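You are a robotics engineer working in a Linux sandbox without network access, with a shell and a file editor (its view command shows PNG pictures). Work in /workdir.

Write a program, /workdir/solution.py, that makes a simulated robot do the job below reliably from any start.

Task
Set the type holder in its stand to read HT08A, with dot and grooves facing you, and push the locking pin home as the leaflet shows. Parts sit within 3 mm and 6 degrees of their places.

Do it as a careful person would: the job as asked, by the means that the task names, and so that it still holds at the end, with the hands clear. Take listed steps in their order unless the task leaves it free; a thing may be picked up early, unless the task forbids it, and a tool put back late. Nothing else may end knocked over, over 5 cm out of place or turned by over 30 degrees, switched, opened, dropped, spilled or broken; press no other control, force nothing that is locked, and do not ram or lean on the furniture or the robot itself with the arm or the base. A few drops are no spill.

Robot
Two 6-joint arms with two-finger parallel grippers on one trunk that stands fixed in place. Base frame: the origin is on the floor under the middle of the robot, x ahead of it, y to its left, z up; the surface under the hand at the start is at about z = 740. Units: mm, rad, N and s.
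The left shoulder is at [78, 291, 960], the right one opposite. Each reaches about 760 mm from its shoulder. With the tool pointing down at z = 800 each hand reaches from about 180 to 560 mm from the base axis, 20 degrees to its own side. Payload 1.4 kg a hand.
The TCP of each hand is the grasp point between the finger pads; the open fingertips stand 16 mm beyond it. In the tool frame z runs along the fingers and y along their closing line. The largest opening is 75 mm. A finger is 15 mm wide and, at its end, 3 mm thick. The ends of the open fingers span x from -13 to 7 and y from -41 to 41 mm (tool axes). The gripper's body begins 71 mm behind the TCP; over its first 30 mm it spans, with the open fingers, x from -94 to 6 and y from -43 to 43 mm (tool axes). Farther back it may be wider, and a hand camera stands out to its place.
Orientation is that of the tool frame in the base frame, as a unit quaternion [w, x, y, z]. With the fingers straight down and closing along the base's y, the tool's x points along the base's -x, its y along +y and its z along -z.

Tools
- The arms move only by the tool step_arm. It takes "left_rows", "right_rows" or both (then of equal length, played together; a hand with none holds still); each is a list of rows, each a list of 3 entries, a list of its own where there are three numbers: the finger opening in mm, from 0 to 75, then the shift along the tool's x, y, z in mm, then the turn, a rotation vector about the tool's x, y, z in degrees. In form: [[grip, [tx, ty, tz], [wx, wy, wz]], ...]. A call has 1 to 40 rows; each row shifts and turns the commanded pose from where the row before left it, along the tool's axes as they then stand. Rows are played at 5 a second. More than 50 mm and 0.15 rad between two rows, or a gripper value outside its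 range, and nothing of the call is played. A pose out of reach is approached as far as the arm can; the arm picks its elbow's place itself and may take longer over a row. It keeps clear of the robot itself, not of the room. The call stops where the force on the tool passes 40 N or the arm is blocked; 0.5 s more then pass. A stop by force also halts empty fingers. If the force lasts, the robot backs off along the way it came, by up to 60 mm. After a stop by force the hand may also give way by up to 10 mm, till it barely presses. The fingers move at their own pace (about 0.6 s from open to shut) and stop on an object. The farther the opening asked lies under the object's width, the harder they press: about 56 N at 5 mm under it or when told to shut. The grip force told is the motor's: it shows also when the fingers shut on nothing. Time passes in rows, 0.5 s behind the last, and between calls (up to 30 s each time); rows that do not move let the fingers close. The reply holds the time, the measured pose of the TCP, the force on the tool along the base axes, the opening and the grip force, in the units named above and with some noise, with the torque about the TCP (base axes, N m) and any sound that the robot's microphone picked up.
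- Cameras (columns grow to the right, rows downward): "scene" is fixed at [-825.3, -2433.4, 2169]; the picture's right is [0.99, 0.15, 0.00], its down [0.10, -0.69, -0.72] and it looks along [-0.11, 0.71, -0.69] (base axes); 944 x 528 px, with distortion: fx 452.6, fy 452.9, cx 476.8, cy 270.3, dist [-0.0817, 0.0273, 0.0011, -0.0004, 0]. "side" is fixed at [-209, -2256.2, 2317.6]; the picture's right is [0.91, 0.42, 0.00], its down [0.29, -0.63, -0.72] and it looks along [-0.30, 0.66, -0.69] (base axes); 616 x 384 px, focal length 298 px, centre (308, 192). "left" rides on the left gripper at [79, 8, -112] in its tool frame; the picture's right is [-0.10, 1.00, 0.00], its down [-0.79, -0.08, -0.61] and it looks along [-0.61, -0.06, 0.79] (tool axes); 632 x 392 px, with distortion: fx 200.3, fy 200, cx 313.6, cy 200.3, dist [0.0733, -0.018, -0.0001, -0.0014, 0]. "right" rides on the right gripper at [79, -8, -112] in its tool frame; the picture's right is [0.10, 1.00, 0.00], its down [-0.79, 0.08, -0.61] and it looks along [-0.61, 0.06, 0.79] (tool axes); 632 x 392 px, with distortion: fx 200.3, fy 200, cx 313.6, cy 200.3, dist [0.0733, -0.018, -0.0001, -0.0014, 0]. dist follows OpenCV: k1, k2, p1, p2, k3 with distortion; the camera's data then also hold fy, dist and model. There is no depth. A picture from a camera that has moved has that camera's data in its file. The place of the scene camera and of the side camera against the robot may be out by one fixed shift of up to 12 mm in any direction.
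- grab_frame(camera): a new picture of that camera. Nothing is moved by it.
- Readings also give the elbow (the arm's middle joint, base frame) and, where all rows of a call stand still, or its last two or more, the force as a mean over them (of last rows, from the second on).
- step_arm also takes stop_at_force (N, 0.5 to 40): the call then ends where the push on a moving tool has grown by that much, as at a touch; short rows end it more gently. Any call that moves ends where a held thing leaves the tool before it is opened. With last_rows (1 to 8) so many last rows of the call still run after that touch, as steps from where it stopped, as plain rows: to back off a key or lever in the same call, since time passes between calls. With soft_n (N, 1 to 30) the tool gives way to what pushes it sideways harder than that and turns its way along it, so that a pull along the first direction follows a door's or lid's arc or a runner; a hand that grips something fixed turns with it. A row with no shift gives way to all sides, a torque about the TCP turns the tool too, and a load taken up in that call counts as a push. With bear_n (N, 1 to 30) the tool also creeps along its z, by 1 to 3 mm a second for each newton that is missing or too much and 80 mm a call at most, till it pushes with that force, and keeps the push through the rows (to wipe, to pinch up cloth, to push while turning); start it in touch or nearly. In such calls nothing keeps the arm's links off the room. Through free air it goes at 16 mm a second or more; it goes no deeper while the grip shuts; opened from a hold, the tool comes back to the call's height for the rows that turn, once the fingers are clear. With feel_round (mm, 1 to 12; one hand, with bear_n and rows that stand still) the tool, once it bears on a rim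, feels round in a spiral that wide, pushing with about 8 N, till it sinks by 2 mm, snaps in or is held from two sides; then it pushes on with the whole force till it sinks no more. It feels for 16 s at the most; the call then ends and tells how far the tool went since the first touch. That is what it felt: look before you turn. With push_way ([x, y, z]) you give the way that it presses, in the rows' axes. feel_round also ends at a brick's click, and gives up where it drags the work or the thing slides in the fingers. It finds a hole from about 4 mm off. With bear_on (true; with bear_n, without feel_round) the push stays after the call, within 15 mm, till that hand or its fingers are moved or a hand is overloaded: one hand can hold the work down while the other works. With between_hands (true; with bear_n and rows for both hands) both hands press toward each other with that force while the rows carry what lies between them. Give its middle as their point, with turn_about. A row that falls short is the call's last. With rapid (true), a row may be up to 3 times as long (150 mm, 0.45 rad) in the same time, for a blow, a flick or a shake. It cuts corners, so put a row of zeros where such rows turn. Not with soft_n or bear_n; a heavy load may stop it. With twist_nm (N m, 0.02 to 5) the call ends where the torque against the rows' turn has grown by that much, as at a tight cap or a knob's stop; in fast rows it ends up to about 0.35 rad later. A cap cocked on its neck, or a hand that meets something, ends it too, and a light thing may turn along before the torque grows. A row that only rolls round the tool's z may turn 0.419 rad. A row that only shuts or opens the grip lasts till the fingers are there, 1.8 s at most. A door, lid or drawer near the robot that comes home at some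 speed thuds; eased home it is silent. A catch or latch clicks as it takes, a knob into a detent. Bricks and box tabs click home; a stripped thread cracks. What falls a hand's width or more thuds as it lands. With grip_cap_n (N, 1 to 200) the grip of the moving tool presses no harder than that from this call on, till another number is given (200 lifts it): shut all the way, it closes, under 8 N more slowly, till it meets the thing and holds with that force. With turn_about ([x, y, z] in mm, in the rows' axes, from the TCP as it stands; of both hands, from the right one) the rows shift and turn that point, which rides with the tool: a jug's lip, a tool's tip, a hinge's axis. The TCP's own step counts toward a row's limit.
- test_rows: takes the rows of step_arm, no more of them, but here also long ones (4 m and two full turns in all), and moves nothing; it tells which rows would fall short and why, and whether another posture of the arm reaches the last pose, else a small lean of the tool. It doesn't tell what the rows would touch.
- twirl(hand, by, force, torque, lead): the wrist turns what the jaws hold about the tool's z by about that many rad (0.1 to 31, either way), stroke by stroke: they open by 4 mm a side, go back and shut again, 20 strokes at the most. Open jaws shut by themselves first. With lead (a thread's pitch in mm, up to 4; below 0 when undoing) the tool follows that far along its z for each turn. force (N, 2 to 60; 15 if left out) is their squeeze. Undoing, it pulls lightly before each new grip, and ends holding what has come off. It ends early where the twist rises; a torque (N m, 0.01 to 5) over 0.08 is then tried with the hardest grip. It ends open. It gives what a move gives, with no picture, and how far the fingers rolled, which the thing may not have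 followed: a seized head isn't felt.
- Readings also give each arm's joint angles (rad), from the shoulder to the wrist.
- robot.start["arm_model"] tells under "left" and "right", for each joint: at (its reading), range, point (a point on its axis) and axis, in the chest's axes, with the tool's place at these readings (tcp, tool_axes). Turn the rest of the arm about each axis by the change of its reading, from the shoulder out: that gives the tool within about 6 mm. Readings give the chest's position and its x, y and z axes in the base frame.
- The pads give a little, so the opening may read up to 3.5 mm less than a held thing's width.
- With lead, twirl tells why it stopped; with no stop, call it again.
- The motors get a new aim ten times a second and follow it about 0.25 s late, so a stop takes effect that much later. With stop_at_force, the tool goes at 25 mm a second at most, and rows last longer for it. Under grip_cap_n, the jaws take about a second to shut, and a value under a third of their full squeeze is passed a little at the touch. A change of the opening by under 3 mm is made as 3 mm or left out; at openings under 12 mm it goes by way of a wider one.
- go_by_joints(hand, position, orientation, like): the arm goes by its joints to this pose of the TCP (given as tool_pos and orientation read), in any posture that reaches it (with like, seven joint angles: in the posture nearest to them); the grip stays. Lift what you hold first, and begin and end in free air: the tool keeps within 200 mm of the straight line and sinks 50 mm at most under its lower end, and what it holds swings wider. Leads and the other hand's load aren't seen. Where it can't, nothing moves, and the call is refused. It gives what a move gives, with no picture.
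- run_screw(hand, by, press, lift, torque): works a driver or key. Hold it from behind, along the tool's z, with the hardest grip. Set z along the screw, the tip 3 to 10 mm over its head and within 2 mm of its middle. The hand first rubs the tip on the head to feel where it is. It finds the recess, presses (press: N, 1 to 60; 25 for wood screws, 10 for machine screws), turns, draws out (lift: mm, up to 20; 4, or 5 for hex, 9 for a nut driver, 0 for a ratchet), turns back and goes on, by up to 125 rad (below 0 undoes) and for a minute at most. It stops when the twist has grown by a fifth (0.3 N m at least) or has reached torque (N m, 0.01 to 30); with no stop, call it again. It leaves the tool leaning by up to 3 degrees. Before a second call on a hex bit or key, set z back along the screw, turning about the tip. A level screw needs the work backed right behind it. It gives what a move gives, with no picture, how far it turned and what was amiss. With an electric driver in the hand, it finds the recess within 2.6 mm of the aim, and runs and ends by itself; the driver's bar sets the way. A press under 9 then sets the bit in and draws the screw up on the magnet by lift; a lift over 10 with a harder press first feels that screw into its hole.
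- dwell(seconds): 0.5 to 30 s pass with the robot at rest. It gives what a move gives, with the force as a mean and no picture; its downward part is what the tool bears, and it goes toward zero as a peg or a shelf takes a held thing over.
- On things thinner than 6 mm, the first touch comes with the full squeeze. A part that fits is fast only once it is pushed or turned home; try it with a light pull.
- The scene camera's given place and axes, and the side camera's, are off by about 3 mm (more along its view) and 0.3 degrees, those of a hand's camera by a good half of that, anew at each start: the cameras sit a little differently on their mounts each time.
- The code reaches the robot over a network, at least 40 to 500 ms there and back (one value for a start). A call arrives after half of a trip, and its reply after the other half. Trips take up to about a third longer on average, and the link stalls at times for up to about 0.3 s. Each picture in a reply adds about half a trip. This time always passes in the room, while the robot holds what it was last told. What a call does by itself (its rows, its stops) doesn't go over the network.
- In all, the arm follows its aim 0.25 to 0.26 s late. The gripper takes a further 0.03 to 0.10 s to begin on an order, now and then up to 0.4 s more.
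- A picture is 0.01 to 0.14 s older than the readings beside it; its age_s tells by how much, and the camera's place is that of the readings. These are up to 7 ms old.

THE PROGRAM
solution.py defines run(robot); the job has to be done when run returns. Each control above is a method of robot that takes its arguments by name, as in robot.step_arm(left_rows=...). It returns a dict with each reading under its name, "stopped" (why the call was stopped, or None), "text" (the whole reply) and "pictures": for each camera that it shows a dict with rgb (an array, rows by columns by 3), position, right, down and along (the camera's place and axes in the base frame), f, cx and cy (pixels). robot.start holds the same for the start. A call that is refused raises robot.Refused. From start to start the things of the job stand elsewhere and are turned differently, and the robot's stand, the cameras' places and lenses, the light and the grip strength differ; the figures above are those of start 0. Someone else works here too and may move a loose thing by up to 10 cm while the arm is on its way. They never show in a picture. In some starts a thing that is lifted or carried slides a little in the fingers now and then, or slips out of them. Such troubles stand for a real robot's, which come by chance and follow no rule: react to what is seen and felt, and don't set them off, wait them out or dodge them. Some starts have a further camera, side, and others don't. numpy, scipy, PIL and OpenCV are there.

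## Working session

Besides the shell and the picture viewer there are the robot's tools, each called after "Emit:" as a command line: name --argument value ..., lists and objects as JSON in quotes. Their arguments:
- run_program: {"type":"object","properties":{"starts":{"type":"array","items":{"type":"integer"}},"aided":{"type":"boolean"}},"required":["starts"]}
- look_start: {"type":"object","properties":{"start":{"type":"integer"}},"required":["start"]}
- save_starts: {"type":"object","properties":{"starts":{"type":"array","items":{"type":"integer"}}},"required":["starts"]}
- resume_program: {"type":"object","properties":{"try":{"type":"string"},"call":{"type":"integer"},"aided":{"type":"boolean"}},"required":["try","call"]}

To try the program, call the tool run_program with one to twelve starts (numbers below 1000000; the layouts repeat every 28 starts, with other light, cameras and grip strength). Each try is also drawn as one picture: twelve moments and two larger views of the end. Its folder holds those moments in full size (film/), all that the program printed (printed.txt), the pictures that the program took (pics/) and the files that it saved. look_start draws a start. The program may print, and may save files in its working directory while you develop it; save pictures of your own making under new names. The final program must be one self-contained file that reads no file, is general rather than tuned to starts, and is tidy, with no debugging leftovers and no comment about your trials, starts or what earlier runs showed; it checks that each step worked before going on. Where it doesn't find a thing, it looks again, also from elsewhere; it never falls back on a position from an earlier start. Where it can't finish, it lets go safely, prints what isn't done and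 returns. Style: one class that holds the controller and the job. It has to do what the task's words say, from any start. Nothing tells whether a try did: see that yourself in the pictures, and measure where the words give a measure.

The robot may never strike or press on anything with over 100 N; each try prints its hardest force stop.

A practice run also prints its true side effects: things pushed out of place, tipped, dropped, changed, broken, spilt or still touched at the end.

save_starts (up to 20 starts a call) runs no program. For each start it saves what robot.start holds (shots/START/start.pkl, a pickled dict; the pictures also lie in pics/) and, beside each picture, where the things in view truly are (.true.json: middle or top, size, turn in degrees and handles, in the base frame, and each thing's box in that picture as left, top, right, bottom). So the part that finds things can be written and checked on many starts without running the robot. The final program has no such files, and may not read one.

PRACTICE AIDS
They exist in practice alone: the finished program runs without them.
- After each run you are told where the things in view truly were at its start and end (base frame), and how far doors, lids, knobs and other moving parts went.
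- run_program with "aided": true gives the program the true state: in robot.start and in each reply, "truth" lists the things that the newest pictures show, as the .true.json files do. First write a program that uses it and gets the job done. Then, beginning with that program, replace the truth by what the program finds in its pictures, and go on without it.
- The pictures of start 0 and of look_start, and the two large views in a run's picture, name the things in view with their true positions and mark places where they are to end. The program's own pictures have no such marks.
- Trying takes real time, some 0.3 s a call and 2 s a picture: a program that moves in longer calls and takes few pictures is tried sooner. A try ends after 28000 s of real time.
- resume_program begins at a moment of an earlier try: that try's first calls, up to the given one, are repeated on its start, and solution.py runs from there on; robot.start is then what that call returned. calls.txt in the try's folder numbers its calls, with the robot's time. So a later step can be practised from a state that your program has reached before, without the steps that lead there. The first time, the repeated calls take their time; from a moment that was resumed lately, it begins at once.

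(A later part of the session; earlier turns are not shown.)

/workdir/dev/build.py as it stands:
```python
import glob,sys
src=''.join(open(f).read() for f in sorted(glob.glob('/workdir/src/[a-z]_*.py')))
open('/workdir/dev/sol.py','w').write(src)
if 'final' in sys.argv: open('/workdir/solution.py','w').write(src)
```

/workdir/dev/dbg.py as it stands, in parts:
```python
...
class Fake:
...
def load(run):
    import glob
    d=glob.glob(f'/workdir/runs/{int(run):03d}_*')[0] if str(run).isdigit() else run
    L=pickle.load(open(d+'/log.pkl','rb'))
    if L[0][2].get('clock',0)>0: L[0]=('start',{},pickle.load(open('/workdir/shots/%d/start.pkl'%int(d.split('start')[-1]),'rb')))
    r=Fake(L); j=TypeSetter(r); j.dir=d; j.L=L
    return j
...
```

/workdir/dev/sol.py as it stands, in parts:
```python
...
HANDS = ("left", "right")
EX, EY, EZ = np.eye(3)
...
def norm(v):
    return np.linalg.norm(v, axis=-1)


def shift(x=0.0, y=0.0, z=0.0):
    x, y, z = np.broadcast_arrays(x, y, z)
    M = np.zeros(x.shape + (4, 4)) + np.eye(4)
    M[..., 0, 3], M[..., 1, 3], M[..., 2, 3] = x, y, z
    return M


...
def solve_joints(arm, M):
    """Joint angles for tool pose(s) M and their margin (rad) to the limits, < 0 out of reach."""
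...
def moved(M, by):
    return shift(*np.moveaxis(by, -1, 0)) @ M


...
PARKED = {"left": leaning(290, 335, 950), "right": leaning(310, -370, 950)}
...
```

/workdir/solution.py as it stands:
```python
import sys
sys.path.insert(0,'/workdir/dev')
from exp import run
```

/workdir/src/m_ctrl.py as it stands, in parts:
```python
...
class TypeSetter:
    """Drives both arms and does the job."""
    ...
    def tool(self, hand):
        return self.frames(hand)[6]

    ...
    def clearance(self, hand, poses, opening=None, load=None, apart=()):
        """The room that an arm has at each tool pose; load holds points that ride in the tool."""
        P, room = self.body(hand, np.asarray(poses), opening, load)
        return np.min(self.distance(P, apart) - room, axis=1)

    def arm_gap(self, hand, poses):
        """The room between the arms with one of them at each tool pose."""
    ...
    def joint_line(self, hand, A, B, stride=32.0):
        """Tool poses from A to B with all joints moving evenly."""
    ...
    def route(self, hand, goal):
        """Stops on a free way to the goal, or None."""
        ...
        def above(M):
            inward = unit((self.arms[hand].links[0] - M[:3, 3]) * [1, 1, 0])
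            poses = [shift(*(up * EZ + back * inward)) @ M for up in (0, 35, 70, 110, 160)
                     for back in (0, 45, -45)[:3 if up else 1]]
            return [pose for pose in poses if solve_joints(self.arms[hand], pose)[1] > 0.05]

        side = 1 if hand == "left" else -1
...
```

```bash
cd /workdir; cat src/d_shape.py src/f_read.py
```

```text
# ---------------------------------------------------------------- the parts' shapes
# Seen from the front, x runs to the right, y to the back and z up. An edge sample holds its
# point, its direction, the normals of its two faces and, if known, the way to its darker side.

TYPE_HALF = np.array([7.0, 7.0, 21.5])
HEAD_HALF = np.array([47.0, 13.5, 13.5])
SHANK_RADIUS, HOLDER_HEIGHT = 9.0, 67.0
SLOT_PITCH, SLOT_HALF, SLOT_DEPTH = 17.1, 7.3, 20.0
PIN_HOLE = np.array([47.0, -8.0, -10.7])
PIN_SHAFT, PIN_HEAD, PIN_HEAD_RADIUS = 90.0, 18.0, 7.0
PLATE, SEAT, RAILS = 7.6, 48.5, 53.0


def edge(a, b, first, second, dark=(0, 0, 0), gap=2.5):
    a, b = np.array(a, float), np.array(b, float)
    length = norm(b - a)
    count = max(1, round((length - 2) / gap))
    along = 1 + (np.arange(count) + 0.5) * (length - 2) / count
    return np.array([[a + unit(b - a) * t, unit(b - a), first, second, dark] for t in along])


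def box_edges(low, high, skip=(), dark=False, gap=2.5):
    """The edges of a box but those of the faces (axis, 0 for low or 1 for high) in skip."""
    corners, edges = np.array([low, high], float), []
    for k in range(3):
        i, j = (k + 1) % 3, (k + 2) % 3
        for a, b in ((0, 0), (0, 1), (1, 0), (1, 1)):
            if (i, a) not in skip and (j, b) not in skip:
                ends = corners.copy()
                ends[:, i], ends[:, j] = corners[a, i], corners[b, j]
                first, second = np.eye(3)[i] * (2 * a - 1), np.eye(3)[j] * (2 * b - 1)
                edges.append(edge(*ends, first, second, -dark * unit(first + second), gap))
    return np.vstack(edges)


def ring(centre, normal, radius, rim=False, dark=False):
    u = unit(np.cross(normal, [0.3, 0.5, 0.8]))
    angles = np.linspace(0, 2 * np.pi, int(3 * radius), endpoint=False)
    spokes = np.outer(np.cos(angles), u) + np.outer(np.sin(angles), np.cross(normal, u))
    return np.array([[centre + radius * d, np.cross(normal, d), normal, d if rim else normal, -dark * d]
                     for d in spokes])


def make_shape(edges, boxes, rods=(), hiding=None):
    """boxes enclose the thing; the first `hiding` of them also hide what is behind them."""
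    lines = [edge(a, b, EZ, -EZ, gap=5) for a, b, radius in rods if radius < 3]
    return Record(edges=np.vstack(edges), sketch=np.vstack([np.vstack(edges)[::3], *lines]), rods=rods,
                  boxes=np.array(boxes, float), hiding=np.array(boxes[:hiding], float),
                  radius=norm(np.abs(boxes).max(axis=(0, 1))),
                  skin=np.vstack([box_skin(*box, 7.0) for box in boxes]))


def block_shape(length, depth, height):
    box = (-length / 2, -depth / 2, 0), (length / 2, depth / 2, height)
    return make_shape([box_edges(*box, [(2, 0)], gap=4)], [box])


def holder_shape():
    head = (-HEAD_HALF - [0, 0, 13.5], HEAD_HALF - [0, 0, 13.5])
    edges = [box_edges(*head, gap=3.5), ring([0, -13.5, -11], -EY, 5), ring(PIN_HOLE, EX, 4)]
    for slot in range(-2, 3):
        for out in (EX, EY, -EX, -EY):
            middle, half = slot * SLOT_PITCH * EX + SLOT_HALF * out, SLOT_HALF * np.cross(EZ, out)
            edges.append(edge(middle - half, middle + half, EZ, EZ, -out, 3.5))
    return make_shape(edges, [head, ((-9, -9, -HOLDER_HEIGHT), (9, 9, -27))],
                      [((0, 0, -62), (0, 0, -29), SHANK_RADIUS)], hiding=1)


def stand_shape():
    plate, body = ((-61.5, -36.5, 0), (61.5, 36.5, PLATE)), ((-34, -21.5, PLATE), (34, 21.5, SEAT))
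    rails = [((-34, y, SEAT), (34, y + 7.5, RAILS)) for y in (-21.5, 14)]
    edges = [box_edges(*plate, [(2, 0)], gap=5), box_edges(*body, [(2, 1)], gap=4),
             ring(SEAT * EZ, EZ, 9.55, dark=True), ring([0, -21.5, 35.3], -EY, 5)]
    edges += [box_edges(*rail, [(2, 0)], gap=5) for rail in rails]
    for side in (-1, 1):
        edges += [edge([34 * side, -14, SEAT], [34 * side, 14, SEAT], side * EX, EZ, gap=4),
                  ring([50 * side, 0, PLATE + 1], EZ, 5.5)]
    bolts = [((x - 6, -6, PLATE), (x + 6, 6, PLATE + 5)) for x in (-50, 50)]
    return make_shape(edges, [plate, body, *rails, *bolts], hiding=4)


def pin_shape():
    head = ((0, -7, -7), (PIN_HEAD, 7, 7))
    return make_shape([ring(0 * EX, -EX, 7, rim=True), ring(PIN_HEAD * EX, EX, 7, rim=True)],
                      [((0, -5, -5), (PIN_HEAD, 5, 5)), head, ((-PIN_SHAFT, -2.5, -2.5), (0, 2.5, 2.5))],
                      [((-84, 0, 0), (-1, 0, 0), 2.5), ((0, 0, 0), (PIN_HEAD, 0, 0), 7.0)], hiding=1)


TYPE = make_shape([box_edges(-TYPE_HALF, TYPE_HALF, dark=True)], [(-TYPE_HALF, TYPE_HALF)])
HOLDER, STAND, PIN = holder_shape(), stand_shape(), pin_shape()
TYPE_BLOCK, HOLDER_BLOCK = block_shape(176, 84, 16), block_shape(68, 68, 38)


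def behind(P, eye, boxes):
    """Which points a box hides from the eye."""
    way = eye - P
    way = np.where(np.abs(way) < 1e-6, 1e-6, way)
    a, b = (boxes[:, None, 0] + 0.3 - P) / way, (boxes[:, None, 1] - 0.3 - P) / way
    enter, leave = np.minimum(a, b).max(axis=2), np.maximum(a, b).min(axis=2)
    return np.any((leave > np.maximum(enter, 0)) & (enter < 1), axis=0)


def in_sight(view, P, others):
    seen = lookup(view.clear, project(view, P)) > 0
    for other in others:
        back = inv(other.pose)
        seen &= ~behind(apply(back, P), apply(back, view.pose[:3, 3]), other.shape.hiding)
    return seen


def facing(edges, eye):
    """Which edge samples show to the eye(s); those of a dark thing only on its outline."""
    toward = unit(eye[..., None, :] - edges[:, 0])
    first, second = np.sum(toward * edges[:, 2], axis=-1), np.sum(toward * edges[:, 3], axis=-1)
    outline_only = edges[:, 4].any(axis=1) & np.any(edges[:, 2] != edges[:, 3], axis=1)
    return np.where(outline_only, first * second < 0, np.maximum(first, second) > 0.12)


def outline(shape, pose, view, others=()):
    """Points, directions and darker sides of the edges that a view shows, in the base frame."""
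    eye = apply(inv(pose), view.pose[:3, 3])
    edges = [shape.edges[facing(shape.edges, eye)]]
    for a, b, radius in shape.rods:
        axis = edge(a, b, EZ, EZ, gap=3.0)
        across = eye - a - axis[0, 1] * ((eye - a) @ axis[0, 1])
        near = min(radius / norm(across), 1)
        for side in (-1, 1):
            edges.append(axis.copy())
            edges[-1][:, 0] += radius * (near * unit(across) + side * np.sqrt(1 - near ** 2)
                                         * np.cross(axis[0, 1], unit(across)))
    edges = np.vstack(edges)
    edges = edges[~behind(edges[:, 0], eye, shape.hiding)]
    P = apply(pose, edges[:, 0])
    seen = in_sight(view, P, others)
    return P[seen], edges[seen, 1] @ pose[:3, :3].T, edges[seen, 4] @ pose[:3, :3].T


def silhouette(view, things, grow=0):
    mask = np.zeros_like(view.clear)
    for thing in things:
        for box in thing.shape.boxes:
            fill_hull(mask, project(view, apply(thing.pose, box_skin(*box, 30.0))))
    return dilate(mask, 2 * grow + 1)


# ---------------------------------------------------------------- fitting shapes to pictures

def add_edges(view):
    """The picture's grain, and its edge directions as doubled angles, sharp and blurred."""
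    view.smooth = blur(view.rgb, 0.6)
    view.grain = 3 + 3 * np.median(norm(view.smooth[:170:2, 2::2] - view.smooth[:170:2, 1:-1:2]))
    dv, du = np.gradient(view.smooth, axis=(0, 1))
    uu, vv, uv = (np.sum(a * b, axis=2) for a, b in ((du, du), (dv, dv), (du, dv)))
    power = uu + vv
    field = np.dstack([vv - uu, -2 * uv]) / (np.maximum(power, 2 * blur(power, 1.5)) + view.grain ** 2)[..., None]
    field = (field * view.clear[..., None]).astype(np.float32)
    view.fields = [field, blur(field, 1.5)]


def doubled(along):
    along = unit(along)
    return np.stack([along[..., 0] ** 2 - along[..., 1] ** 2, 2 * along[..., 0] * along[..., 1]], axis=-1)


def outlines(things, view, others=()):
    parts = [outline(t.shape, t.pose, view, [o for o in (*things, *others) if o is not t]) for t in things]
    return [np.vstack(column) for column in zip(*parts)]


def best_offset(things, views, offsets, others=()):
    """The offset that lays the things' edges best on those of the pictures."""
    total = np.zeros(len(offsets))
    for view in views:
        P, directions, _ = outlines(things, view, others)
        if len(P):
            along = doubled(project(view, P + 0.5 * directions) - project(view, P))
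            total += np.sum(sample(view.fields[0], project(view, P + offsets[:, None])) * along, axis=(1, 2))
    return offsets[np.argmax(total * (1 - 0.15 * (norm(offsets) / norm(offsets).max()) ** 2))]


def across_view(view, point, reach, step=0.7):
    """Offsets of a point at right angles to the line of sight."""
    sight = unit(point - view.pose[:3, 3])
    u = unit(np.cross(sight, view.pose[:3, 0]))
    steps = np.arange(-round(reach / step), round(reach / step) + 1) * step
    return lattice(steps, steps) @ np.array([u, np.cross(sight, u)])


def find_edges(view, P, directions, darker, reach):
    """For each sample: the picture's normal, the way along it to the edge, the edge's weight."""
    uv = project(view, P)
    along = unit(project(view, P + 0.5 * directions) - uv)
    normal = along[:, ::-1] * [-1, 1]
    steps = np.arange(-reach - 1, reach + 1.01, 0.5)
    across = uv[:, None] + normal[:, None] * steps[:, None]
    profile = sum(sample(view.smooth, across + k * along[:, None], cv2.INTER_CUBIC) for k in (-0.7, 0.7)) / 2
    slope = profile[:, 2:] - profile[:, :-2]
    sense = np.sign(np.sum((project(view, P + darker) - uv) * normal, axis=1))[:, None]
    strength = np.where(darker.any(axis=1)[:, None], np.maximum(-sense * slope.sum(axis=2), 0) / 1.7, norm(slope))
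    inner, steps = strength[:, 1:-1], steps[2:-2]
    peaks = (inner >= strength[:, :-2]) & (inner > strength[:, 2:])
    merit = peaks * inner / (inner + 2 * view.grain) * np.exp(-(steps / reach) ** 2)
    best, rows = merit.argmax(axis=1), np.arange(len(P))
    peak = strength[rows, best + 1]
    offset = steps[best] + np.clip(0.5 * peak_offset(strength[rows, best], peak, strength[rows, best + 2]), -0.3, 0.3)
    return normal, offset, (merit.max(axis=1) > 0) * peak ** 2 / (peak ** 2 + view.grain ** 2)


def spread(move, degrees, axes=np.eye(4)):
    """The information matrix of a pose known within so many mm and degrees along some axes."""
    R = np.kron(np.eye(2), axes[:3, :3])
    return R @ np.diag(1 / np.r_[np.ones(3) * move, np.ones(3) * np.radians(degrees)] ** 2) @ R.T


LOOSE, RESTING = spread(10, 12), spread((10, 10, 0.5), (0.3, 0.3, 12))


def fit(things, views, prior=LOOSE, start=(0, 0, 0), reaches=(4, 3, 2, 2, 1.5, 1.5), others=(), wobble=0.5):
    """The twist that lays things, moved as one, on the pictures' edges; the share and number of edge samples.

    wobble is the expected shift (pixels) of each picture as a whole."""
    x, agreement = np.r_[start, 0.0, 0.0, 0.0], 0.0
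    for reach in reaches:
        H, g = prior, -prior @ x
        moved = twisted(things[0].pose, x)
        placed = [Record(shape=t.shape, pose=moved @ inv(things[0].pose) @ t.pose) for t in things]
        agreeing, total = 0.0, 10.0
        for view in views:
            P, directions, darker = outlines(placed, view, others)
            if len(P) < 6:
                continue
            normal, offset, weight = find_edges(view, P, directions, darker, reach)
            agreeing, total = agreeing + np.sum(weight * np.exp(-offset ** 2)), total + len(P)
            uv = project(view, P)
            slope = np.stack([np.sum((project(view, P + 0.5 * d) - uv) * normal, axis=1) * 2 for d in np.eye(3)], 1)
            J = np.c_[slope, np.cross(P - moved[:3, 3], slope), normal]
            weight = weight / (1 + (offset / (0.3 * reach)) ** 2) / 0.6 ** 2
            A, b = J.T @ (weight[:, None] * J), J.T @ (weight * offset)
            own = A[:6, 6:] @ np.linalg.inv(A[6:, 6:] + np.eye(2) / wobble ** 2)
            H, g = H + A[:6, :6] - own @ A[6:, :6], g + b[:6] - own @ b[6:]
        x, agreement = x + np.linalg.solve(H, g), agreeing / total
    return x, agreement, total


def refit(thing, views, prior=LOOSE, offsets=None, others=(), **options):
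    start = (0, 0, 0) if offsets is None else best_offset([thing], views, offsets, others)
    x, thing.agreement, thing.samples = fit([thing], views, prior, start, others=others, **options)
    thing.pose = twisted(thing.pose, x)
    return thing


def anchor(view, things, others=()):
    """Corrects a view's place by things whose places are known; gives the share that agrees."""
    start = best_offset(things, [view], across_view(view, things[0].pose[:3, 3], 8), others)
    x, agreement, _ = fit(things, [view], spread(2, 0.4), start, (2, 2, 1.5, 1.5), others, wobble=0.01)
    view.pose = things[0].pose @ inv(twisted(things[0].pose, x)) @ view.pose
    return agreement


# ---------------------------------------------------------------- reading the types

WORD = "HT08A"
READABLE = 18


def oval(y, wide, high):
    angles = np.linspace(0, 2 * np.pi, 17)
    return list(zip(wide * np.cos(angles), y + high * np.sin(angles)))


STROKES = {"H": [[(-3.2, -4.4), (-3.2, 4.4)], [(3.2, -4.4), (3.2, 4.4)], [(-3.2, 0), (3.2, 0)]],
           "T": [[(-3.5, 4.3), (3.5, 4.3)], [(0, 4.3), (0, -4.4)]],
           "0": [oval(0, 2.8, 4.4)],
           "8": [oval(2.3, 2.2, 2.1), oval(-2.1, 2.6, 2.3)],
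           "A": [[(-4.1, -4.3), (0, 4.5), (4.1, -4.3)], [(-2.7, -1.5), (2.7, -1.5)]],
           "V": [[(-3.7, 4.5), (0, -4.4), (3.7, 4.5)]],
           "M": [[(-3.8, -4.4), (-3.8, 4.4), (0, -0.5), (3.8, 4.4), (3.8, -4.4)]],
           "X": [[(-3.9, -4.4), (3.9, 4.4)], [(-3.9, 4.4), (3.9, -4.4)]]}
LETTERS = "".join(STROKES)
TYPE_TURNS = (rx((0, 180))[:, None] @ rz((0, 90, 180, 270))).reshape(-1, 4, 4)
LETTER_FACES = (shift(z=21.5), shift(0, -7, 8) @ rx(90))
FACE = lattice(*[np.arange(-12, 12) + 0.5] * 2, [0]).reshape(24, 24, 3) * 0.8


def face_patterns():
    """The spectra of the letters and of what lies beyond each side of their face."""
    patterns = []
    for strokes in STROKES.values():
        ink = np.vstack([spaced(a, b, 0.3) for stroke in strokes for a, b in zip(stroke, stroke[1:])])
        patterns.append(np.clip(0.5 + (1.05 - cKDTree(ink).query(FACE[..., :2])[0]) / 0.8, 0, 1))
    patterns += [np.clip(0.5 + (side * FACE[..., k] - 7) / 0.8, 0, 1) for k in (0, 1) for side in (-1, 1)]
    return np.fft.rfft2(np.pad(patterns, ((0, 0), (8, 8), (8, 8)), mode="edge"))


PATTERNS = face_patterns()


def read_face(view, face, others):
    """Evidence for each letter on a face, against its being blank."""
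    corners = apply(face, lattice((-5, 5), (-5, 5), [0.5]))
    if unit(view.pose[:3, 3] - face[:3, 3]) @ face[:3, 2] < 0.25 or not in_sight(view, corners, others).all():
        return np.zeros(len(LETTERS))
    uv = project(view, apply(face, FACE))
    J = np.stack([uv[13, 12] - uv[12, 12], uv[12, 13] - uv[12, 12]], axis=1)
    waves = np.stack(np.meshgrid(np.fft.fftfreq(40), np.fft.rfftfreq(40), indexing="ij"), axis=-1)
    fading = np.exp(-0.5 * (2 * np.pi * 0.75 * norm(waves @ np.linalg.inv(J))) ** 2)
    patterns = np.fft.irfft2(PATTERNS * fading)[:, 12:28, 12:28].reshape(len(PATTERNS), -1)
    nudges = lattice(*[np.arange(-3, 4) * 0.4] * 2)
    seen = sample(view.grey, uv[4:20, 4:20].reshape(-1, 2) + nudges[:, None], cv2.INTER_CUBIC)
    plain = np.linalg.qr(np.c_[patterns[len(LETTERS):].T, np.ones(256)])[0]
    letters, seen = (A - A @ plain @ plain.T for A in (patterns[:len(LETTERS)], seen))
    overlap, power = seen @ letters.T, np.sum(letters ** 2, axis=1)
    contrast = np.maximum(overlap / power, 0.3)
    total = np.sum(seen ** 2, axis=1, keepdims=True) + 256 * 0.02 ** 2
    left = 1 - (2 * contrast * overlap - contrast ** 2 * power) / total
    details = min(256 * abs(np.linalg.det(J)), 200) / 15
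    return np.max(-details * np.log(left) - 0.6 * norm(nudges)[:, None] ** 2, axis=0)


def read_type(thing, views, others=()):
    """Adds pictures to what is known of a type's name, and turns its pose so that its letters are on top and in front."""
    tally = getattr(thing, "tally", 0) + np.array(
        [sum((read_face(view, thing.pose @ turn @ face, others) for view in views for face in LETTER_FACES),
             np.zeros(len(LETTERS))) for turn in TYPE_TURNS])
    turn, letter = np.unravel_index(tally.argmax(), tally.shape)
    thing.pose, thing.name, thing.evidence = thing.pose @ TYPE_TURNS[turn], LETTERS[letter], tally.max()
    thing.tally = tally[angle_between((TYPE_TURNS[turn] @ TYPE_TURNS)[:, None], TYPE_TURNS).argmin(axis=1)]
    thing.sure = thing.evidence > max(READABLE, np.sort(tally.ravel())[-2] + 9)


def type_poses(seed, black, views):
    """Likely poses of a type that covers the seed: standing, lying or leaning."""
    steps = np.arange(-3, 4) * 2.5
    spots, along = seed[:2] + lattice(steps, steps), shift(z=np.arange(-16, 17, 4))
    families = [(shift(*spots.T, TABLE + 21.5 + floor), range(0, 90, 15), 2) for floor in (0, PLATE)]
    families += [(shift(*spots[::2].T, TABLE + 7)[:, None, None] @ pointing(10, 0, 0)[:18, None] @ ry(90) @ along, [0], 3),
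                 (shift(*(seed + lattice(*[steps[1:-1]] * 3)[::2]).T)[:, None, None] @ pointing(15)[:, None] @ ry(90) @ along,
                  range(0, 90, 30), 4)]
    shell = np.array([(15 * np.cos(a), 15 * np.sin(a), z) for z in (-12, 0, 12) for a in np.arange(6) + 0.5])
    likely = []
    for poses, rolls, count in families:
        poses = poses.reshape(-1, 4, 4)
        line = apply(poses, np.outer(np.linspace(-17, 17, 5), EZ))
        fill = at_voxels(black, line, 1).mean(axis=1) - (line[..., 2].min(axis=1) < TABLE + 2)
        poses, fill = poses[np.argsort(-fill)[:1500]], np.sort(fill)[::-1][:1500]
        fill -= 0.4 * at_voxels(black, apply(poses, shell), 1).mean(axis=1)
        poses = distinct(poses, fill, 150 // len(rolls), np.outer((-20, 20), EZ), 3)
        poses = (poses[:, None] @ rz(rolls)).reshape(-1, 4, 4)
        likely.append(distinct(poses, edge_score(TYPE.edges[::4], poses, views, 1), count, TYPE.skin[::12], 14))
    poses, scores = climb(TYPE.edges[::3], np.concatenate(likely), views, [(1.2, 4, 1), (1, 3, 0), (0.6, 2, 0)], tries=25)
    return distinct(poses, scores, 3, np.outer((-20, 20), EZ), 4)


def find_types(views, votes, region, others, tries=26):
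    """Everything in the region that may be a type, best first."""
    black = votes[BLACK] / (votes.sum(axis=0) + 0.5) * region * ~inside_things(others, 1)
    peaks, found = ndimage.gaussian_filter(black, 1), []
    for _ in range(tries):
        if peaks.max() < 0.35:
            break
        seed = VOXELS[peaks.argmax()]
        peaks[(norm(VOXELS - seed) < 12).reshape(GRID)] = 0
        near, known = views_of(views, seed), [*others, *(thing for thing in found if thing.evidence > READABLE)]
        fits = [refit(Record(shape=TYPE, pose=pose), near, others=known, reaches=(3, 2, 1.5, 1.5))
                for pose in type_poses(seed, ndimage.gaussian_filter(black, 0.6), near)]
        for thing in fits:
            read_type(thing, near, known)
        found.append(max(fits, key=merit))
        peaks[inside_things(found[-1:], 6)] = 0
        black[inside_things(found[-1:], 2)] *= found[-1].evidence < READABLE
    found.sort(key=merit, reverse=True)
    return [thing for i, thing in enumerate(found) if all(overlap(thing, other) < 0.15 for other in found[:i])]


def merit(thing):
    return thing.evidence + 100 * thing.agreement


def overlap(thing, other):
    inner = lattice((-4, 4), (-4, 4), (-18, -9, 0, 9, 18))
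    return np.mean(box_distance(apply(inv(other.pose) @ thing.pose, inner), other.shape.boxes) < 0)
```

```bash
cd /workdir; cat src/e_room.py; cat dev/tmp4.py
```

```text
# ---------------------------------------------------------------- what stands on the table

TALLEST = 835.0
LEAFLET_SLOPE = 1.8
CELL = 4.0
CORNER = np.array([140.0, -360.0, TABLE + 2])
GRID = (145, 215, 21)
VOXELS = (CORNER + CELL * lattice(*map(np.arange, GRID))).astype(np.float32)


def voxel_pixels(view):
    """The voxels that a view sees from near enough, and the number of the pixel of each."""
    if not hasattr(view, "voxels"):
        pose = view.pose.astype(np.float32)
        near = np.flatnonzero(norm(VOXELS - pose[:3, 3]) < 520)
        u, v = np.round(project(Record(lens=view.lens, pose=pose), VOXELS[near])).astype(np.int32).T
        inside = (u >= 0) & (u < view.lens.size[0]) & (v >= 0) & (v < view.lens.size[1])
        near, pixels = near[inside].astype(np.int32), (v * view.lens.size[0] + u)[inside]
        shown = view.clear.ravel()[pixels] > 0
        view.voxels = near[shown], pixels[shown]
    return view.voxels


def vote(views, known=()):
    """For each kind of pixel, in how many views each voxel lies on it."""
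    votes = np.zeros((8, len(VOXELS)), np.uint8)
    for view in views:
        voxels, pixels = voxel_pixels(view)
        kinds = np.where(silhouette(view, known, 2) & (view.kinds != BARE), KNOWN, view.kinds)
        votes[kinds.ravel()[pixels], voxels] += 1
    return votes.reshape((8,) + GRID).astype(np.float32)


def at_voxels(volume, P, order=0):
    index = np.moveaxis((P - CORNER) / CELL, -1, 0)
    return ndimage.map_coordinates(volume, index, order=order, mode="nearest")


def hull(votes):
    """The share of the views that don't see through each voxel, and the table's extent."""
    seen = votes.sum(axis=0)
    through = votes[BARE] + votes[WOOD] * (VOXELS[:, 2].reshape(GRID) > TABLE + 18) + 0.3 * votes[KNOWN]
    solid = 1 - through / (seen - 0.7 * votes[KNOWN] + 1e-3)
    bare = erode((votes[BARE][..., 0] > 0.5 * seen[..., 0]) | (votes[WOOD][..., 4] > 0.5 * seen[..., 4]), 3)
    labels = ndimage.label(bare)[0]
    bare = np.pad(labels == np.bincount(labels[labels > 0], minlength=2).argmax(), 20)
    closed = ndimage.distance_transform_edt(ndimage.distance_transform_edt(~bare) < 14) > 12
    return solid, ndimage.binary_fill_holes(closed)[20:-20, 20:-20]


def inside_things(things, margin):
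    inside = np.zeros(len(VOXELS), bool)
    for thing in things:
        near = np.flatnonzero(norm(VOXELS - thing.pose[:3, 3].astype(np.float32)) < thing.shape.radius + margin)
        inside[near] |= box_distance(apply(inv(thing.pose), VOXELS[near]), thing.shape.boxes) < margin
    return inside.reshape(GRID)


def map_room(views, things, stand):
    """What is in the way besides the known things: low clutter, the leaflets and the wall."""
    solid, extent = hull(vote(views, things))
    filled = (solid > 0.83) | inside_things(things, 0)
    layers = np.argmax(np.pad(np.cumsum(np.where(filled, 1, -1.5), axis=2), ((0, 0), (0, 0), (1, 0))), axis=2)
    x, y, _ = np.moveaxis(VOXELS.reshape(GRID + (3,))[..., 0, :], 2, 0)
    free = extent & (layers < 3)
    wall = np.median(np.max(y * free, axis=1)[free.any(axis=1)])
    front = np.median(x[free.argmax(axis=0), 0][free.any(axis=0)])
    before_table = (np.cumsum(free, axis=0) == 0) & (x < front + 25)
    layers[before_table | (y > wall - 12) | inside_things(things, 6).any(axis=2)] = 0
    unseen_top, behind_stand = layers == GRID[2], x > stand.pose[0, 3] + 90
    leaflets = 3 + LEAFLET_SLOPE * np.cumsum(unseen_top & behind_stand, axis=0)
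    least = np.where(behind_stand & (y > stand.pose[1, 3] - 240), 0, GRID[2] + 3)
    layers = np.where(unseen_top, np.maximum(leaflets, least), layers)
    layers = ndimage.grey_opening(layers, 2)
    distance = CELL * (ndimage.distance_transform_edt(np.arange(52) >= layers[..., None]) - 0.5)
    return Record(distance=distance.astype(np.float32), wall=wall, table=erode(extent & ~before_table, 3) > 0)


def room_distance(room, P):
    """The table, being flat and at a known height, counts as 3 mm lower."""
    return np.minimum(at_voxels(room.distance, P, 1), np.minimum(P[..., 2] - TABLE + 3, room.wall - P[..., 1]))


# ---------------------------------------------------------------- searching for the parts

def edge_score(edges, poses, views, level):
    """How well the edges lie on those of the pictures at each pose."""
    poses, edges = poses.astype(np.float32), edges.astype(np.float32)
    total, count = np.zeros(len(poses)), np.zeros(len(poses))
    for view in views:
        near = np.flatnonzero(lookup(view.clear, project(view, poses[:, :3, 3]))
                              * (norm(poses[:, :3, 3] - view.pose[:3, 3]) < 450))
        if len(near):
            seen = inv(view.pose).astype(np.float32) @ poses[near]
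            uv = to_pixels(view.lens, apply(seen, edges[:, 0]))
            along = doubled(to_pixels(view.lens, apply(seen, edges[:, 0] + edges[:, 1])) - uv)
            shown = facing(edges, -np.einsum("nji,nj->ni", seen[:, :3, :3], seen[:, :3, 3])) * lookup(view.clear, uv)
            total[near] += np.sum(np.sum(sample(view.fields[level], uv) * along, axis=2) * shown, axis=1)
            count[near] += shown.sum(axis=1)
    return total / (count + 0.4 * len(edges))


def distinct(poses, scores, count, reach, gap):
    """The best poses that differ by gap at the points in reach."""
    order = np.argsort(-scores)[:200 * count]
    marks, kept = apply(poses[order], reach).reshape(len(order), -1), []
    open_ = np.ones(len(order), bool)
    while open_.any() and len(kept) < count:
        kept.append(open_.argmax())
        open_ &= norm(marks - marks[kept[-1]]) > gap
    return poses[order[kept]]


def climb(edges, poses, views, rounds, turning=(1, 1, 1), tries=40):
    """Shakes each pose towards a better score, by (mm, degrees, blur level) a round."""
    random = np.random.default_rng(0)
    for move, degrees, level in rounds:
        x = random.normal(size=(len(poses), tries, 6)) * np.r_[[move] * 3, np.radians(degrees) * np.array(turning)]
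        x[:, 0] = 0
        shaken = np.repeat(poses[:, None], tries, axis=1)
        shaken[..., :3, 3] += x[..., :3]
        shaken[..., :3, :3] = (Rotation.from_rotvec(x[..., 3:].reshape(-1, 3)).as_matrix()
                               .reshape(x.shape[:2] + (3, 3)) @ shaken[..., :3, :3])
        scores = edge_score(edges, shaken.reshape(-1, 4, 4), views, level).reshape(-1, tries)
        poses = shaken[np.arange(len(poses)), scores.argmax(axis=1)]
    return poses, scores.max(axis=1)


def pointing(step, lowest=0, highest=90):
    """Frames whose x axes cover a band of the sphere, with their y axes level."""
    return np.concatenate([rz(np.linspace(0, 360, max(1, round(360 * np.cos(np.radians(up)) / step)), endpoint=False))
                           @ ry(-up) for up in np.arange(lowest, highest + 1, step)])


def views_of(views, point, reach=450):
    return [view for view in views
            if norm(view.pose[:3, 3] - point) < reach and lookup(view.clear, project(view, point[None]))[0]]


def sunk(thing, others):
    """How deep a thing's pose puts it into the table or into other things."""
    P = apply(thing.pose, thing.shape.skin)
    return max([TABLE - P[:, 2].min()] + [-box_distance(apply(inv(o.pose), P), o.shape.boxes).min() for o in others])


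def best_fit(shape, poses, views, prior=LOOSE, others=()):
    fits = [refit(Record(shape=shape, pose=pose), views_of(views, pose[:3, 3]), prior, others=others,
                  reaches=(3, 2, 2, 1.5, 1.5)) for pose in poses]
    for thing in fits:
        thing.agreement -= 0.04 * max(sunk(thing, others) - 3.5, 0)
    return max(fits, key=lambda thing: (thing.agreement - 0.33) * np.sqrt(thing.samples), default=None)


def find_fixture(shape, views, solid, extent, turn, others=()):
    """Finds a thing that stands on the table, turned by up to so many degrees from facing the robot."""
    low, high = max(shape.boxes, key=lambda box: box[1, 2] * np.prod(box[1] - box[0]))
    inner = (low + high) / 2 + (high - low) * lattice((-0.35, 0, 0.35), (-0.3, 0.3), (-0.2, 0.25))
    places = shift(*VOXELS.reshape(GRID + (3,))[extent, 0, :2].T, TABLE) @ rz(-90)
    places = places[np.sum(at_voxels(solid * ~inside_things(others, 0), apply(places, inner)) < 0.6, axis=1) < 2]
    if not len(places):
        return None
    poses = (places[:, None] @ rz(np.arange(-turn, turn + 1, 5))).reshape(-1, 4, 4)
    poses = distinct(poses, edge_score(shape.edges[::6], poses, views, 1), 8, np.zeros((1, 3)), 10)
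    poses, scores = climb(shape.edges[::2], poses, views, [(1.5, 2, 1), (1, 1, 0), (0.5, 0.5, 0)], (0, 0, 1))
    return best_fit(shape, poses[np.argsort(-scores)[:3]], views, spread(3, (0.2, 0.2, 5)), others)


def line_field(views, where):
    """For each voxel a matrix T, such that d T d tells how well the views show an edge along d."""
    field, count = np.zeros((len(VOXELS), 3, 3), np.float32), np.full(len(VOXELS), 1, np.float32)
    for view in views:
        voxels = voxel_pixels(view)[0]
        voxels = voxels[where.ravel()[voxels]]
        uv = project(view, VOXELS[voxels])
        J = np.stack([project(view, VOXELS[voxels] + d) - uv for d in np.eye(3)], axis=2)
        J /= norm(J.reshape(-1, 6))[:, None, None] / np.sqrt(2) + 1e-6
        c, s = sample(view.fields[1], uv).T
        field[voxels] += np.swapaxes(J, 1, 2) @ np.moveaxis([[c, s], [s, -c]], 2, 0) @ J
        count[voxels] += 1
    return field.reshape(-1, 9) / count[:, None]


def voxel_steps(P):
    return np.round(P / CELL).astype(int) @ [GRID[1] * GRID[2], GRID[2], 1]


def red_dot(pose, views, others):
    """Evidence that the holder's dot is where this pose has it; below 0 if it is seen not to be."""
    dot, evidence = apply(pose, lattice((-2, 2), [-13.5], (-13, -9))), 0.0
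    for view in views:
        toward = view.pose[:3, 3] - dot[0]
        weight = np.clip(-2 * unit(toward) @ pose[:3, 1] - 0.3, 0, 1) * in_sight(view, dot, others).all()
        warm = sample(view.hue[..., 0], project(view, np.vstack([dot, dot + 14 * pose[:3, 0], dot - 14 * pose[:3, 0]])))
        evidence += weight * (norm(toward) < 450) * np.clip(4 * (warm[:4].mean() - np.median(warm[4:])) - 0.8, -0.5, 1)
    return evidence


def turn_to_dot(holder, views, others):
    poses = [holder.pose, holder.pose @ rz(180)]
    evidence = [red_dot(pose, views, others) for pose in poses]
    holder.pose, holder.sure = poses[np.argmax(evidence)], abs(evidence[0] - evidence[1]) > 0.45
    return holder


def find_holder(views, solid, extent, others):
    solid = np.clip((solid - 0.5) / 0.3, 0, 1) * ~inside_things(others, 1) * extent[..., None]
    core = ndimage.uniform_filter(solid, 5)
    field = line_field(views, ndimage.maximum_filter(core, 9) > 0.5)
    core = core.ravel()
    centres = np.flatnonzero((core > 0.55) & (VOXELS[:, 2] > TABLE + 11) & (VOXELS[:, 2] < TABLE + 68))
    rolls, rails = rx(np.arange(0, 90, 15)), lattice(np.linspace(-40, 40, 7), (-13.5, 13.5), (-13.5, 13.5))
    poses, merits = [np.zeros((0, 4, 4))], []
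    for axis in pointing(7):
        d = axis[:3, 0]
        full = centres[(np.abs(VOXELS[centres, 2] - TABLE - 45) < 41 - 40 * d[2]) | (d[2] > 0.9)]
        full = full[core.take(full[:, None] + voxel_steps(np.outer((-34, -17, 17, 34), d)), mode="clip").min(axis=1) > 0.5]
        lines = field @ np.outer(d, d).ravel().astype(np.float32)
        merit = lines.take(full[:, None, None] + voxel_steps(apply(axis @ rolls, rails)), mode="clip").mean(axis=2)
        order = np.argsort(-merit.max(axis=1))
        best = order[np.unique(np.round(VOXELS[full[order], :2] / 24) @ [100, 1], return_index=True)[1]]
        poses.append(shift(*VOXELS[full[best]].T) @ axis @ rolls[merit[best].argmax(axis=1)])
        merits += list(merit[best].max(axis=1))
    if not merits:
        return None
    poses, merits = np.concatenate(poses), np.array(merits)
    cells = np.round(poses[:, :2, 3] / 60) @ [100, 1]
    poses = np.concatenate([distinct(poses[cells == cell], merits[cells == cell], 4, np.outer((-40, 40), EX), 16)
                            for cell in np.unique(cells) if merits[cells == cell].max() > 0.45 * merits.max()])
    prism = box_edges(-HEAD_HALF, HEAD_HALF, gap=13)
    poses, scores = climb(prism, poses, views, [(2, 4, 1), (1.5, 3, 1), (1, 2, 1), (1, 2, 0), (0.6, 1, 0)])
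    poses = distinct(poses, scores, 20, np.outer((-40, 40), EX), 6)
    poses = (poses[:, None] @ rx(np.arange(0, 360, 90)) @ shift(z=13.5)).reshape(-1, 4, 4)
    poses = poses[apply(poses, HOLDER.skin)[..., 2].min(axis=1) > TABLE - 9]
    poses = poses[np.argsort(-edge_score(HOLDER.edges, poses, views, 0))[:8]]
    poses, scores = climb(HOLDER.edges[::2], poses, views, [(1.5, 1.5, 0), (0.7, 0.7, 0)])
    return turn_to_dot(best_fit(HOLDER, poses[np.argsort(-scores)[:5]], views, others=others), views, others)


def find_pin(views, votes, extent, others):
    brass = ndimage.gaussian_filter(votes[BRASS] / (votes.sum(axis=0) + 1), 0.7) * extent[..., None]
    brass[inside_things(others, 2)] = 0
    found = []
    for _ in range(3):
        if brass.max() < 0.12:
            break
        head = VOXELS[brass.argmax()]
        brass[(norm(VOXELS - head) < 25).reshape(GRID)] = 0
        poses = shift(*head) @ pointing(3, -30, 30) @ shift(-PIN_HEAD / 2)
        rod = edge((-84, 0, 0), (-1, 0, 0), EZ, -EZ, gap=5)
        poses = poses[apply(poses, rod[:1, 0])[:, 0, 2] > TABLE - 4]
        poses = distinct(poses, edge_score(rod, poses, views, 1), 3, rod[:1, 0], 12)
        poses, _ = climb(rod, poses, views, [(1.5, 1.5, 1), (1, 1, 1)])
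        found.append(best_fit(PIN, poses, views, others=others))
        found[-1].sure = True
    return max(found, key=lambda thing: thing.agreement, default=None)
from dbg import *
print([len(s.grasps) for s in (TYPE,HOLDER,PIN)],[(s.costs.min().round(1),s.costs.max().round(1)) for s in (TYPE,HOLDER,PIN)])
for s in (list(map(int,sys.argv[1:])) or SETS):
    j=stocked(s); print(s,''.join(n[0] if t.__dict__.get('sure',1) else n[0]+'?' for n,t in j.parts.items()),len(j.things))
    for n in ['holder',*WORD,'pin']:
        if n not in j.parts: continue
        T=j.parts[n]; seats=j.seats(n); seat=seats[0]; t=time.time(); out=''
        for k in range(4):
            p=j.plan(T,seats)
            if p is None: out+=' NONE'; break
            out+=f" {p.hand[0]} c{p.cost:.1f} o{p.opening:.0f} t{180-tilt(T.pose@p.grasp):.0f}"
            if p.seat: break
            T.pose=p.rest; out+=f" -> {p.rest[:3,3].round()} |"
        print(' ;',n,f'{time.time()-t:.0f}s',out,end=''); T.pose=seat_pose(seat,-seat.depth)
```

```bash
cd /workdir/dev; python3 build.py; ls ../shots | head -40 | tr '\n' ' '; cat > tmp5.py <<'E'
from dbg import *
st=pickle.load(open('/workdir/shots/11/start.pkl','rb'))
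j=TypeSetter(Fake([(0,0,st)]))
for h in HANDS:
    print(h,solve_joints(j.arms[h],PARKED[h]), j.arm_gap(h,[PARKED[h],j.tool(h)]), j.clearance(h,[PARKED[h],j.tool(h)]))
    print(np.degrees(j.arms[h].limits).T)
    print(j.route(h,PARKED[h]) is not None)
E
python3 tmp5.py
```

```text
0 1 10 11 12 13 14 15 16 17 18 19 2 20 21 22 23 24 25 26 27 3 4 5 6 7 8 9 left (array([0.13, 0.02, 1.68, 1.44, 0.  , 0.13]), np.float64(0.3390973246921416)) [240.42  97.65] [ 59.65 112.27]
[[-173.    -88.    -11.76  -74.24  -88.   -118.  ]
 [ 148.    118.    161.24  101.76   88.    118.  ]]
False
right (array([-0.23,  0.12,  1.58,  1.44, -0.  , -0.23]), np.float64(0.3315091250265978)) [397.21  97.98] [ 77.86 129.16]
[[-148.    -88.    -11.76  -74.24  -88.   -118.  ]
 [ 173.    118.    161.24  101.77   88.    118.  ]]
True
```

```bash
cd /workdir/dev; cat >> tmp5.py <<'E'
P=np.array(j.joint_line('left',j.tool('left'),PARKED['left'],14.))
print(j.clearance('left',P),j.arm_gap('left',P), P[:,:3,3][::4])
print(j.tool('left'))
E
python3 tmp5.py
```

```text
left (array([0.13, 0.02, 1.68, 1.44, 0.  , 0.13]), np.float64(0.3390973246921416)) [240.42  97.65] [ 59.65 112.27]
[[-173.    -88.    -11.76  -74.24  -88.   -118.  ]
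 [ 148.    118.    161.24  101.76   88.    118.  ]]
False
right (array([-0.23,  0.12,  1.58,  1.44, -0.  , -0.23]), np.float64(0.3315091250265978)) [397.21  97.98] [ 77.86 129.16]
[[-148.    -88.    -11.76  -74.24  -88.   -118.  ]
 [ 173.    118.    161.24  101.77   88.    118.  ]]
True
[106.56 101.91  98.21  94.51  90.84  87.    83.06  78.87  74.49  69.84  64.89  59.65] [108.95 120.61 132.44 144.14 156.02 168.02 180.1  192.22 204.33 216.39 228.4  240.42] [[ 279.13  204.32 1021.84]
 [ 292.73  250.87  995.78]
 [ 295.34  299.25  969.57]]
[[  -1.      0.01    0.01  274.1 ]
 [   0.01    1.     -0.    193.3 ]
 [  -0.01   -0.     -1.   1028.3 ]
 [   0.      0.      0.      1.  ]]
```

```bash
cd /workdir; python3 - <<'E'
import re
p='src/m_ctrl.py'; s=open(p).read()
s=s.replace("""            poses = [shift(*(up * EZ + back * inward)) @ M for up in (0, 35, 70, 110, 160)
                     for back in (0, 45, -45)[:3 if up else 1]]
            return [pose for pose in poses if solve_joints(self.arms[hand], pose)[1] > 0.05]
""","""            poses = [moved(M, up * EZ + back * inward) for up in (35, 70, 110, 160) for back in (0, 45, -45)]
            return [M] + [pose for pose in poses if solve_joints(self.arms[hand], pose)[1] > 0.05]
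""")
open(p,'w').write(s)
E
cd dev; python3 build.py; cat > tmp5.py <<'E'
from dbg import *
for s in range(28):
    st=pickle.load(open(f'/workdir/shots/{s}/start.pkl','rb'))
    j=TypeSetter(Fake([(0,0,st)]))
    print(s,[ (j.route(h,PARKED[h]) is not None, round(float(solve_joints(j.arms[h],j.tool(h))[1]),2), norm(j.tool(h)[:3,3]-st[h+'_tool_pos']).round(1)) for h in HANDS])
E
python3 tmp5.py | sed 's/np.float64//g' | paste - - 
```

```text
0 [(True, 0.22, (0.2)), (True, 0.18, (0.1))]	1 [(True, 0.2, (0.3)), (True, 0.2, (0.0))]
2 [(True, 0.1, (0.1)), (True, 0.23, (0.0))]	3 [(True, 0.09, (0.1)), (True, 0.07, (0.1))]
4 [(True, 0.14, (0.1)), (True, 0.21, (0.2))]	5 [(True, 0.02, (0.1)), (True, 0.18, (0.1))]
6 [(True, 0.22, (0.3)), (True, 0.22, (0.3))]	7 [(True, 0.23, (0.2)), (True, 0.18, (0.3))]
8 [(True, 0.12, (0.2)), (True, 0.22, (0.0))]	9 [(True, 0.12, (0.1)), (True, 0.12, (0.1))]
10 [(True, 0.22, (0.1)), (True, 0.05, (0.3))]	11 [(True, 0.03, (0.2)), (True, 0.1, (0.2))]
12 [(True, 0.02, (0.0)), (True, 0.21, (0.0))]	13 [(True, 0.03, (0.2)), (True, 0.17, (0.2))]
14 [(True, 0.23, (0.1)), (True, 0.14, (0.3))]	15 [(True, 0.21, (0.2)), (True, 0.19, (0.1))]
16 [(True, 0.21, (0.2)), (True, 0.2, (0.2))]	17 [(True, 0.23, (0.1)), (True, 0.22, (0.2))]
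18 [(True, 0.22, (0.1)), (True, 0.13, (0.1))]	19 [(True, 0.12, (0.3)), (True, 0.18, (0.2))]
20 [(True, 0.2, (0.3)), (True, 0.2, (0.1))]	21 [(True, 0.22, (0.1)), (True, 0.23, (0.1))]
22 [(True, 0.22, (0.1)), (True, 0.14, (0.3))]	23 [(True, 0.22, (0.0)), (True, 0.19, (0.0))]
24 [(True, 0.07, (0.1)), (True, 0.08, (0.1))]	25 [(True, 0.13, (0.3)), (True, 0.17, (0.2))]
26 [(True, 0.08, (0.3)), (True, 0.19, (0.2))]	27 [(True, 0.18, (0.1)), (True, 0.03, (0.2))]
```

Emit:
run_program --starts '[11]' --aided true

```text
start 11: the program ran to its end; ended at 214 s after 102 calls; force stops 0; side effects: type h is still touched; picture: runs/020_start11/film.png
truly, at the start (base frame, mm): type holder middle [246.0, 131.0, 773.0], turned -101.0 degrees; figure eight type middle [392.0, 35.0, 761.0], turned 123.0 degrees; letter a type middle [576.0, 87.0, 761.0], turned 143.0 degrees; letter h type middle [309.0, 288.0, 761.0], turned 126.0 degrees; figure zero type middle [441.0, 230.0, 761.0], turned -141.0 degrees; letter t type middle [549.0, 4.0, 761.0], turned -138.0 degrees; locking pin middle [281.0, -115.0, 745.0], turned -4.0 degrees; pin rest middle [350.0, -45.0, 752.0], turned -90.0 degrees; letter v type middle [317.0, 219.0, 767.0], turned -90.0 degrees; letter x type middle [317.0, 127.0, 767.0], turned -90.0 degrees; letter m type middle [363.0, 173.0, 767.0], turned -90.0 degrees; medium collet middle [315.0, -215.0, 760.0], turned -90.0 degrees; type block middle [340.0, 150.0, 748.0], turned -90.0 degrees; chuck body middle [405.0, -218.0, 779.0], turned -90.0 degrees; small collet middle [315.0, -280.0, 760.0], turned -90.0 degrees; chuck body middle [475.0, -218.0, 779.0], turned -90.0 degrees
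truly, at the end (base frame, mm): type holder middle [470.0, 100.0, 784.0], turned -91.0 degrees; figure eight type middle [392.0, 35.0, 761.0], turned 123.0 degrees; letter a type middle [576.0, 87.0, 761.0], turned 143.0 degrees; letter h type middle [473.0, 139.0, 868.0], turned -87.0 degrees; figure zero type middle [441.0, 230.0, 761.0], turned -141.0 degrees; letter t type middle [549.0, 4.0, 761.0], turned -138.0 degrees; locking pin middle [281.0, -115.0, 745.0], turned -4.0 degrees; letter m type middle [363.0, 173.0, 767.0], turned -90.0 degrees; holder block middle [500.0, 250.0, 759.0], turned -90.0 degrees; large collet middle [315.0, -345.0, 760.0], turned -90.0 degrees; type block middle [340.0, 150.0, 748.0], turned -90.0 degrees; letter x type middle [317.0, 127.0, 767.0], turned -90.0 degrees; knurled nut middle [320.0, -425.0, 752.0], turned -90.0 degrees; small collet middle [315.0, -280.0, 760.0], turned -90.0 degrees; letter v type middle [317.0, 219.0, 767.0], turned -90.0 degrees; medium collet middle [315.0, -215.0, 760.0], turned -90.0 degrees
r71]     stage low [-2.1  1.9 -1.3] rot [9.  0.6 0. ] F [1.5, -3.7, 6.3]
[66 t145 r72]     stage low [-1.3 -1.1 -4.3] rot [9.2 0.2 0.2] F [1.3, -0.1, -5.0]
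[67 t148 r74]     stage low [-0.2 -2.1 -5.3] rot [ 0.1 -0.3 -0.2] F [-6.0, 3.5, -4.9]
[68 t151 r76]     stage low [  0.2  -1.5 -37.7] rot [-0.1 -0.2 -0.2] F [-1.6, 1.2, 4.4]
[69 t153 r78]     stage low [  0.6  -2.  -39. ] rot [-0.1 -0.2 -0.2] F [1.0, -1.1, 10.8]
[70 t154 r79]     stage low [  0.3  -0.4 -40.9] rot [-0.1 -0.1  0.4] F [-5.8, 3.9, 0.0]
[75 t160 r81]   seat a0.61 proud -0.2 [-0.1  0.3 -0.2 -0.4  0.4 -0.2] ([470.0, 100.0, 784.0], -90.0, 0)
[75 t160 r81] == CK advance H
[75 t160 r82] plan H left c3.7 o30 [ 3. -0.  6.] x[ 1. -0.  0.] z[ 0. -0. -1.] low [7. 7. 0.]
[77 t165 r84]   place a0.66 n62 [ 0.7  0.8 -0.1 -0.2  0.   0.2]
[79 t167 r85]   place a0.60 n62 [-0.3 -0.3 -0.2 -0.2  0.  -0.3]
[88 t184 r90]   grip w13.3 a0.58 anch [np.float64(0.64)] slip [-0.1 -0.4  0.7  0.2 -3.  -0. ] corr [-1.3 -0.3 -1.8  0.4  0.2  0. ]
[90 t186 r91]   grip w13.3 a0.44 anch [np.float64(0.65)] slip [  5.2   0.2  -0.4   0.2 -30.1   0.1] corr [ 0.9  0.3 -3.   0.6  0.1  0.3]
[98 t204 r98]     stage low [-3.7 -1.4 -1.8] rot [-6.2  6.6 -0.4] F [-3.0, 2.0, 4.7]
[99 t207 r99]     stage low [-1.6  0.3 -0.7] rot [-6.8  6.4 -0.4] F [2.9, 6.4, 7.7]
[100 t209 r100]     stage low [-2.2 -0.7 -2.2] rot [-0.6 -0.6  0.4] F [3.1, 4.1, 4.9]
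[101 t212 r101]     stage low [-1.7 -0.9 -2.5] rot [-0.  -1.7  0.3] F [-1.1, 8.3, 10.8]
Traceback (most recent call last):
  File "/workdir/dev/exp.py", line 58, in run
    try: exec(open('/workdir/dev/todo.py').read(),{**globals(),'j':j})
         ~~~~^^^^^^^^^^^^^^^^^^^^^^^^^^^^^^^^^^^^^^^^^^^^^^^^^^^^^^^^^
  File "<string>", line 4, in <module>
  File "/workdir/dev/exp.py", line 18, in advance
    s.say('== CK advance',name); return super().advance(name)
                                        ~~~~~~~~~~~~~~~^^^^^^
  File "/workdir/dev/sol.py", line 1950, in advance
    return self.carry(thing, self.seats(name))
           ~~~~~~~~~~^^^^^^^^^^^^^^^^^^^^^^^^^
  File "/workdir/dev/sol.py", line 1910, in carry
    self.insert(step.hand, thing, step.seat)
    ~~~~~~~~~~~^^^^^^^^^^^^^^^^^^^^^^^^^^^^^
  File "/workdir/dev/exp.py", line 40, in insert
    try: return super().insert(hand,T,seat)
                ~~~~~~~~~~~~~~^^^^^^^^^^^^^
  File "/workdir/dev/sol.py", line 1872, in insert
    raise Trouble(f"the {title(thing.name)} didn't go in")
sol.Trouble: the type H didn't go in
[102 t214 r102] end
```

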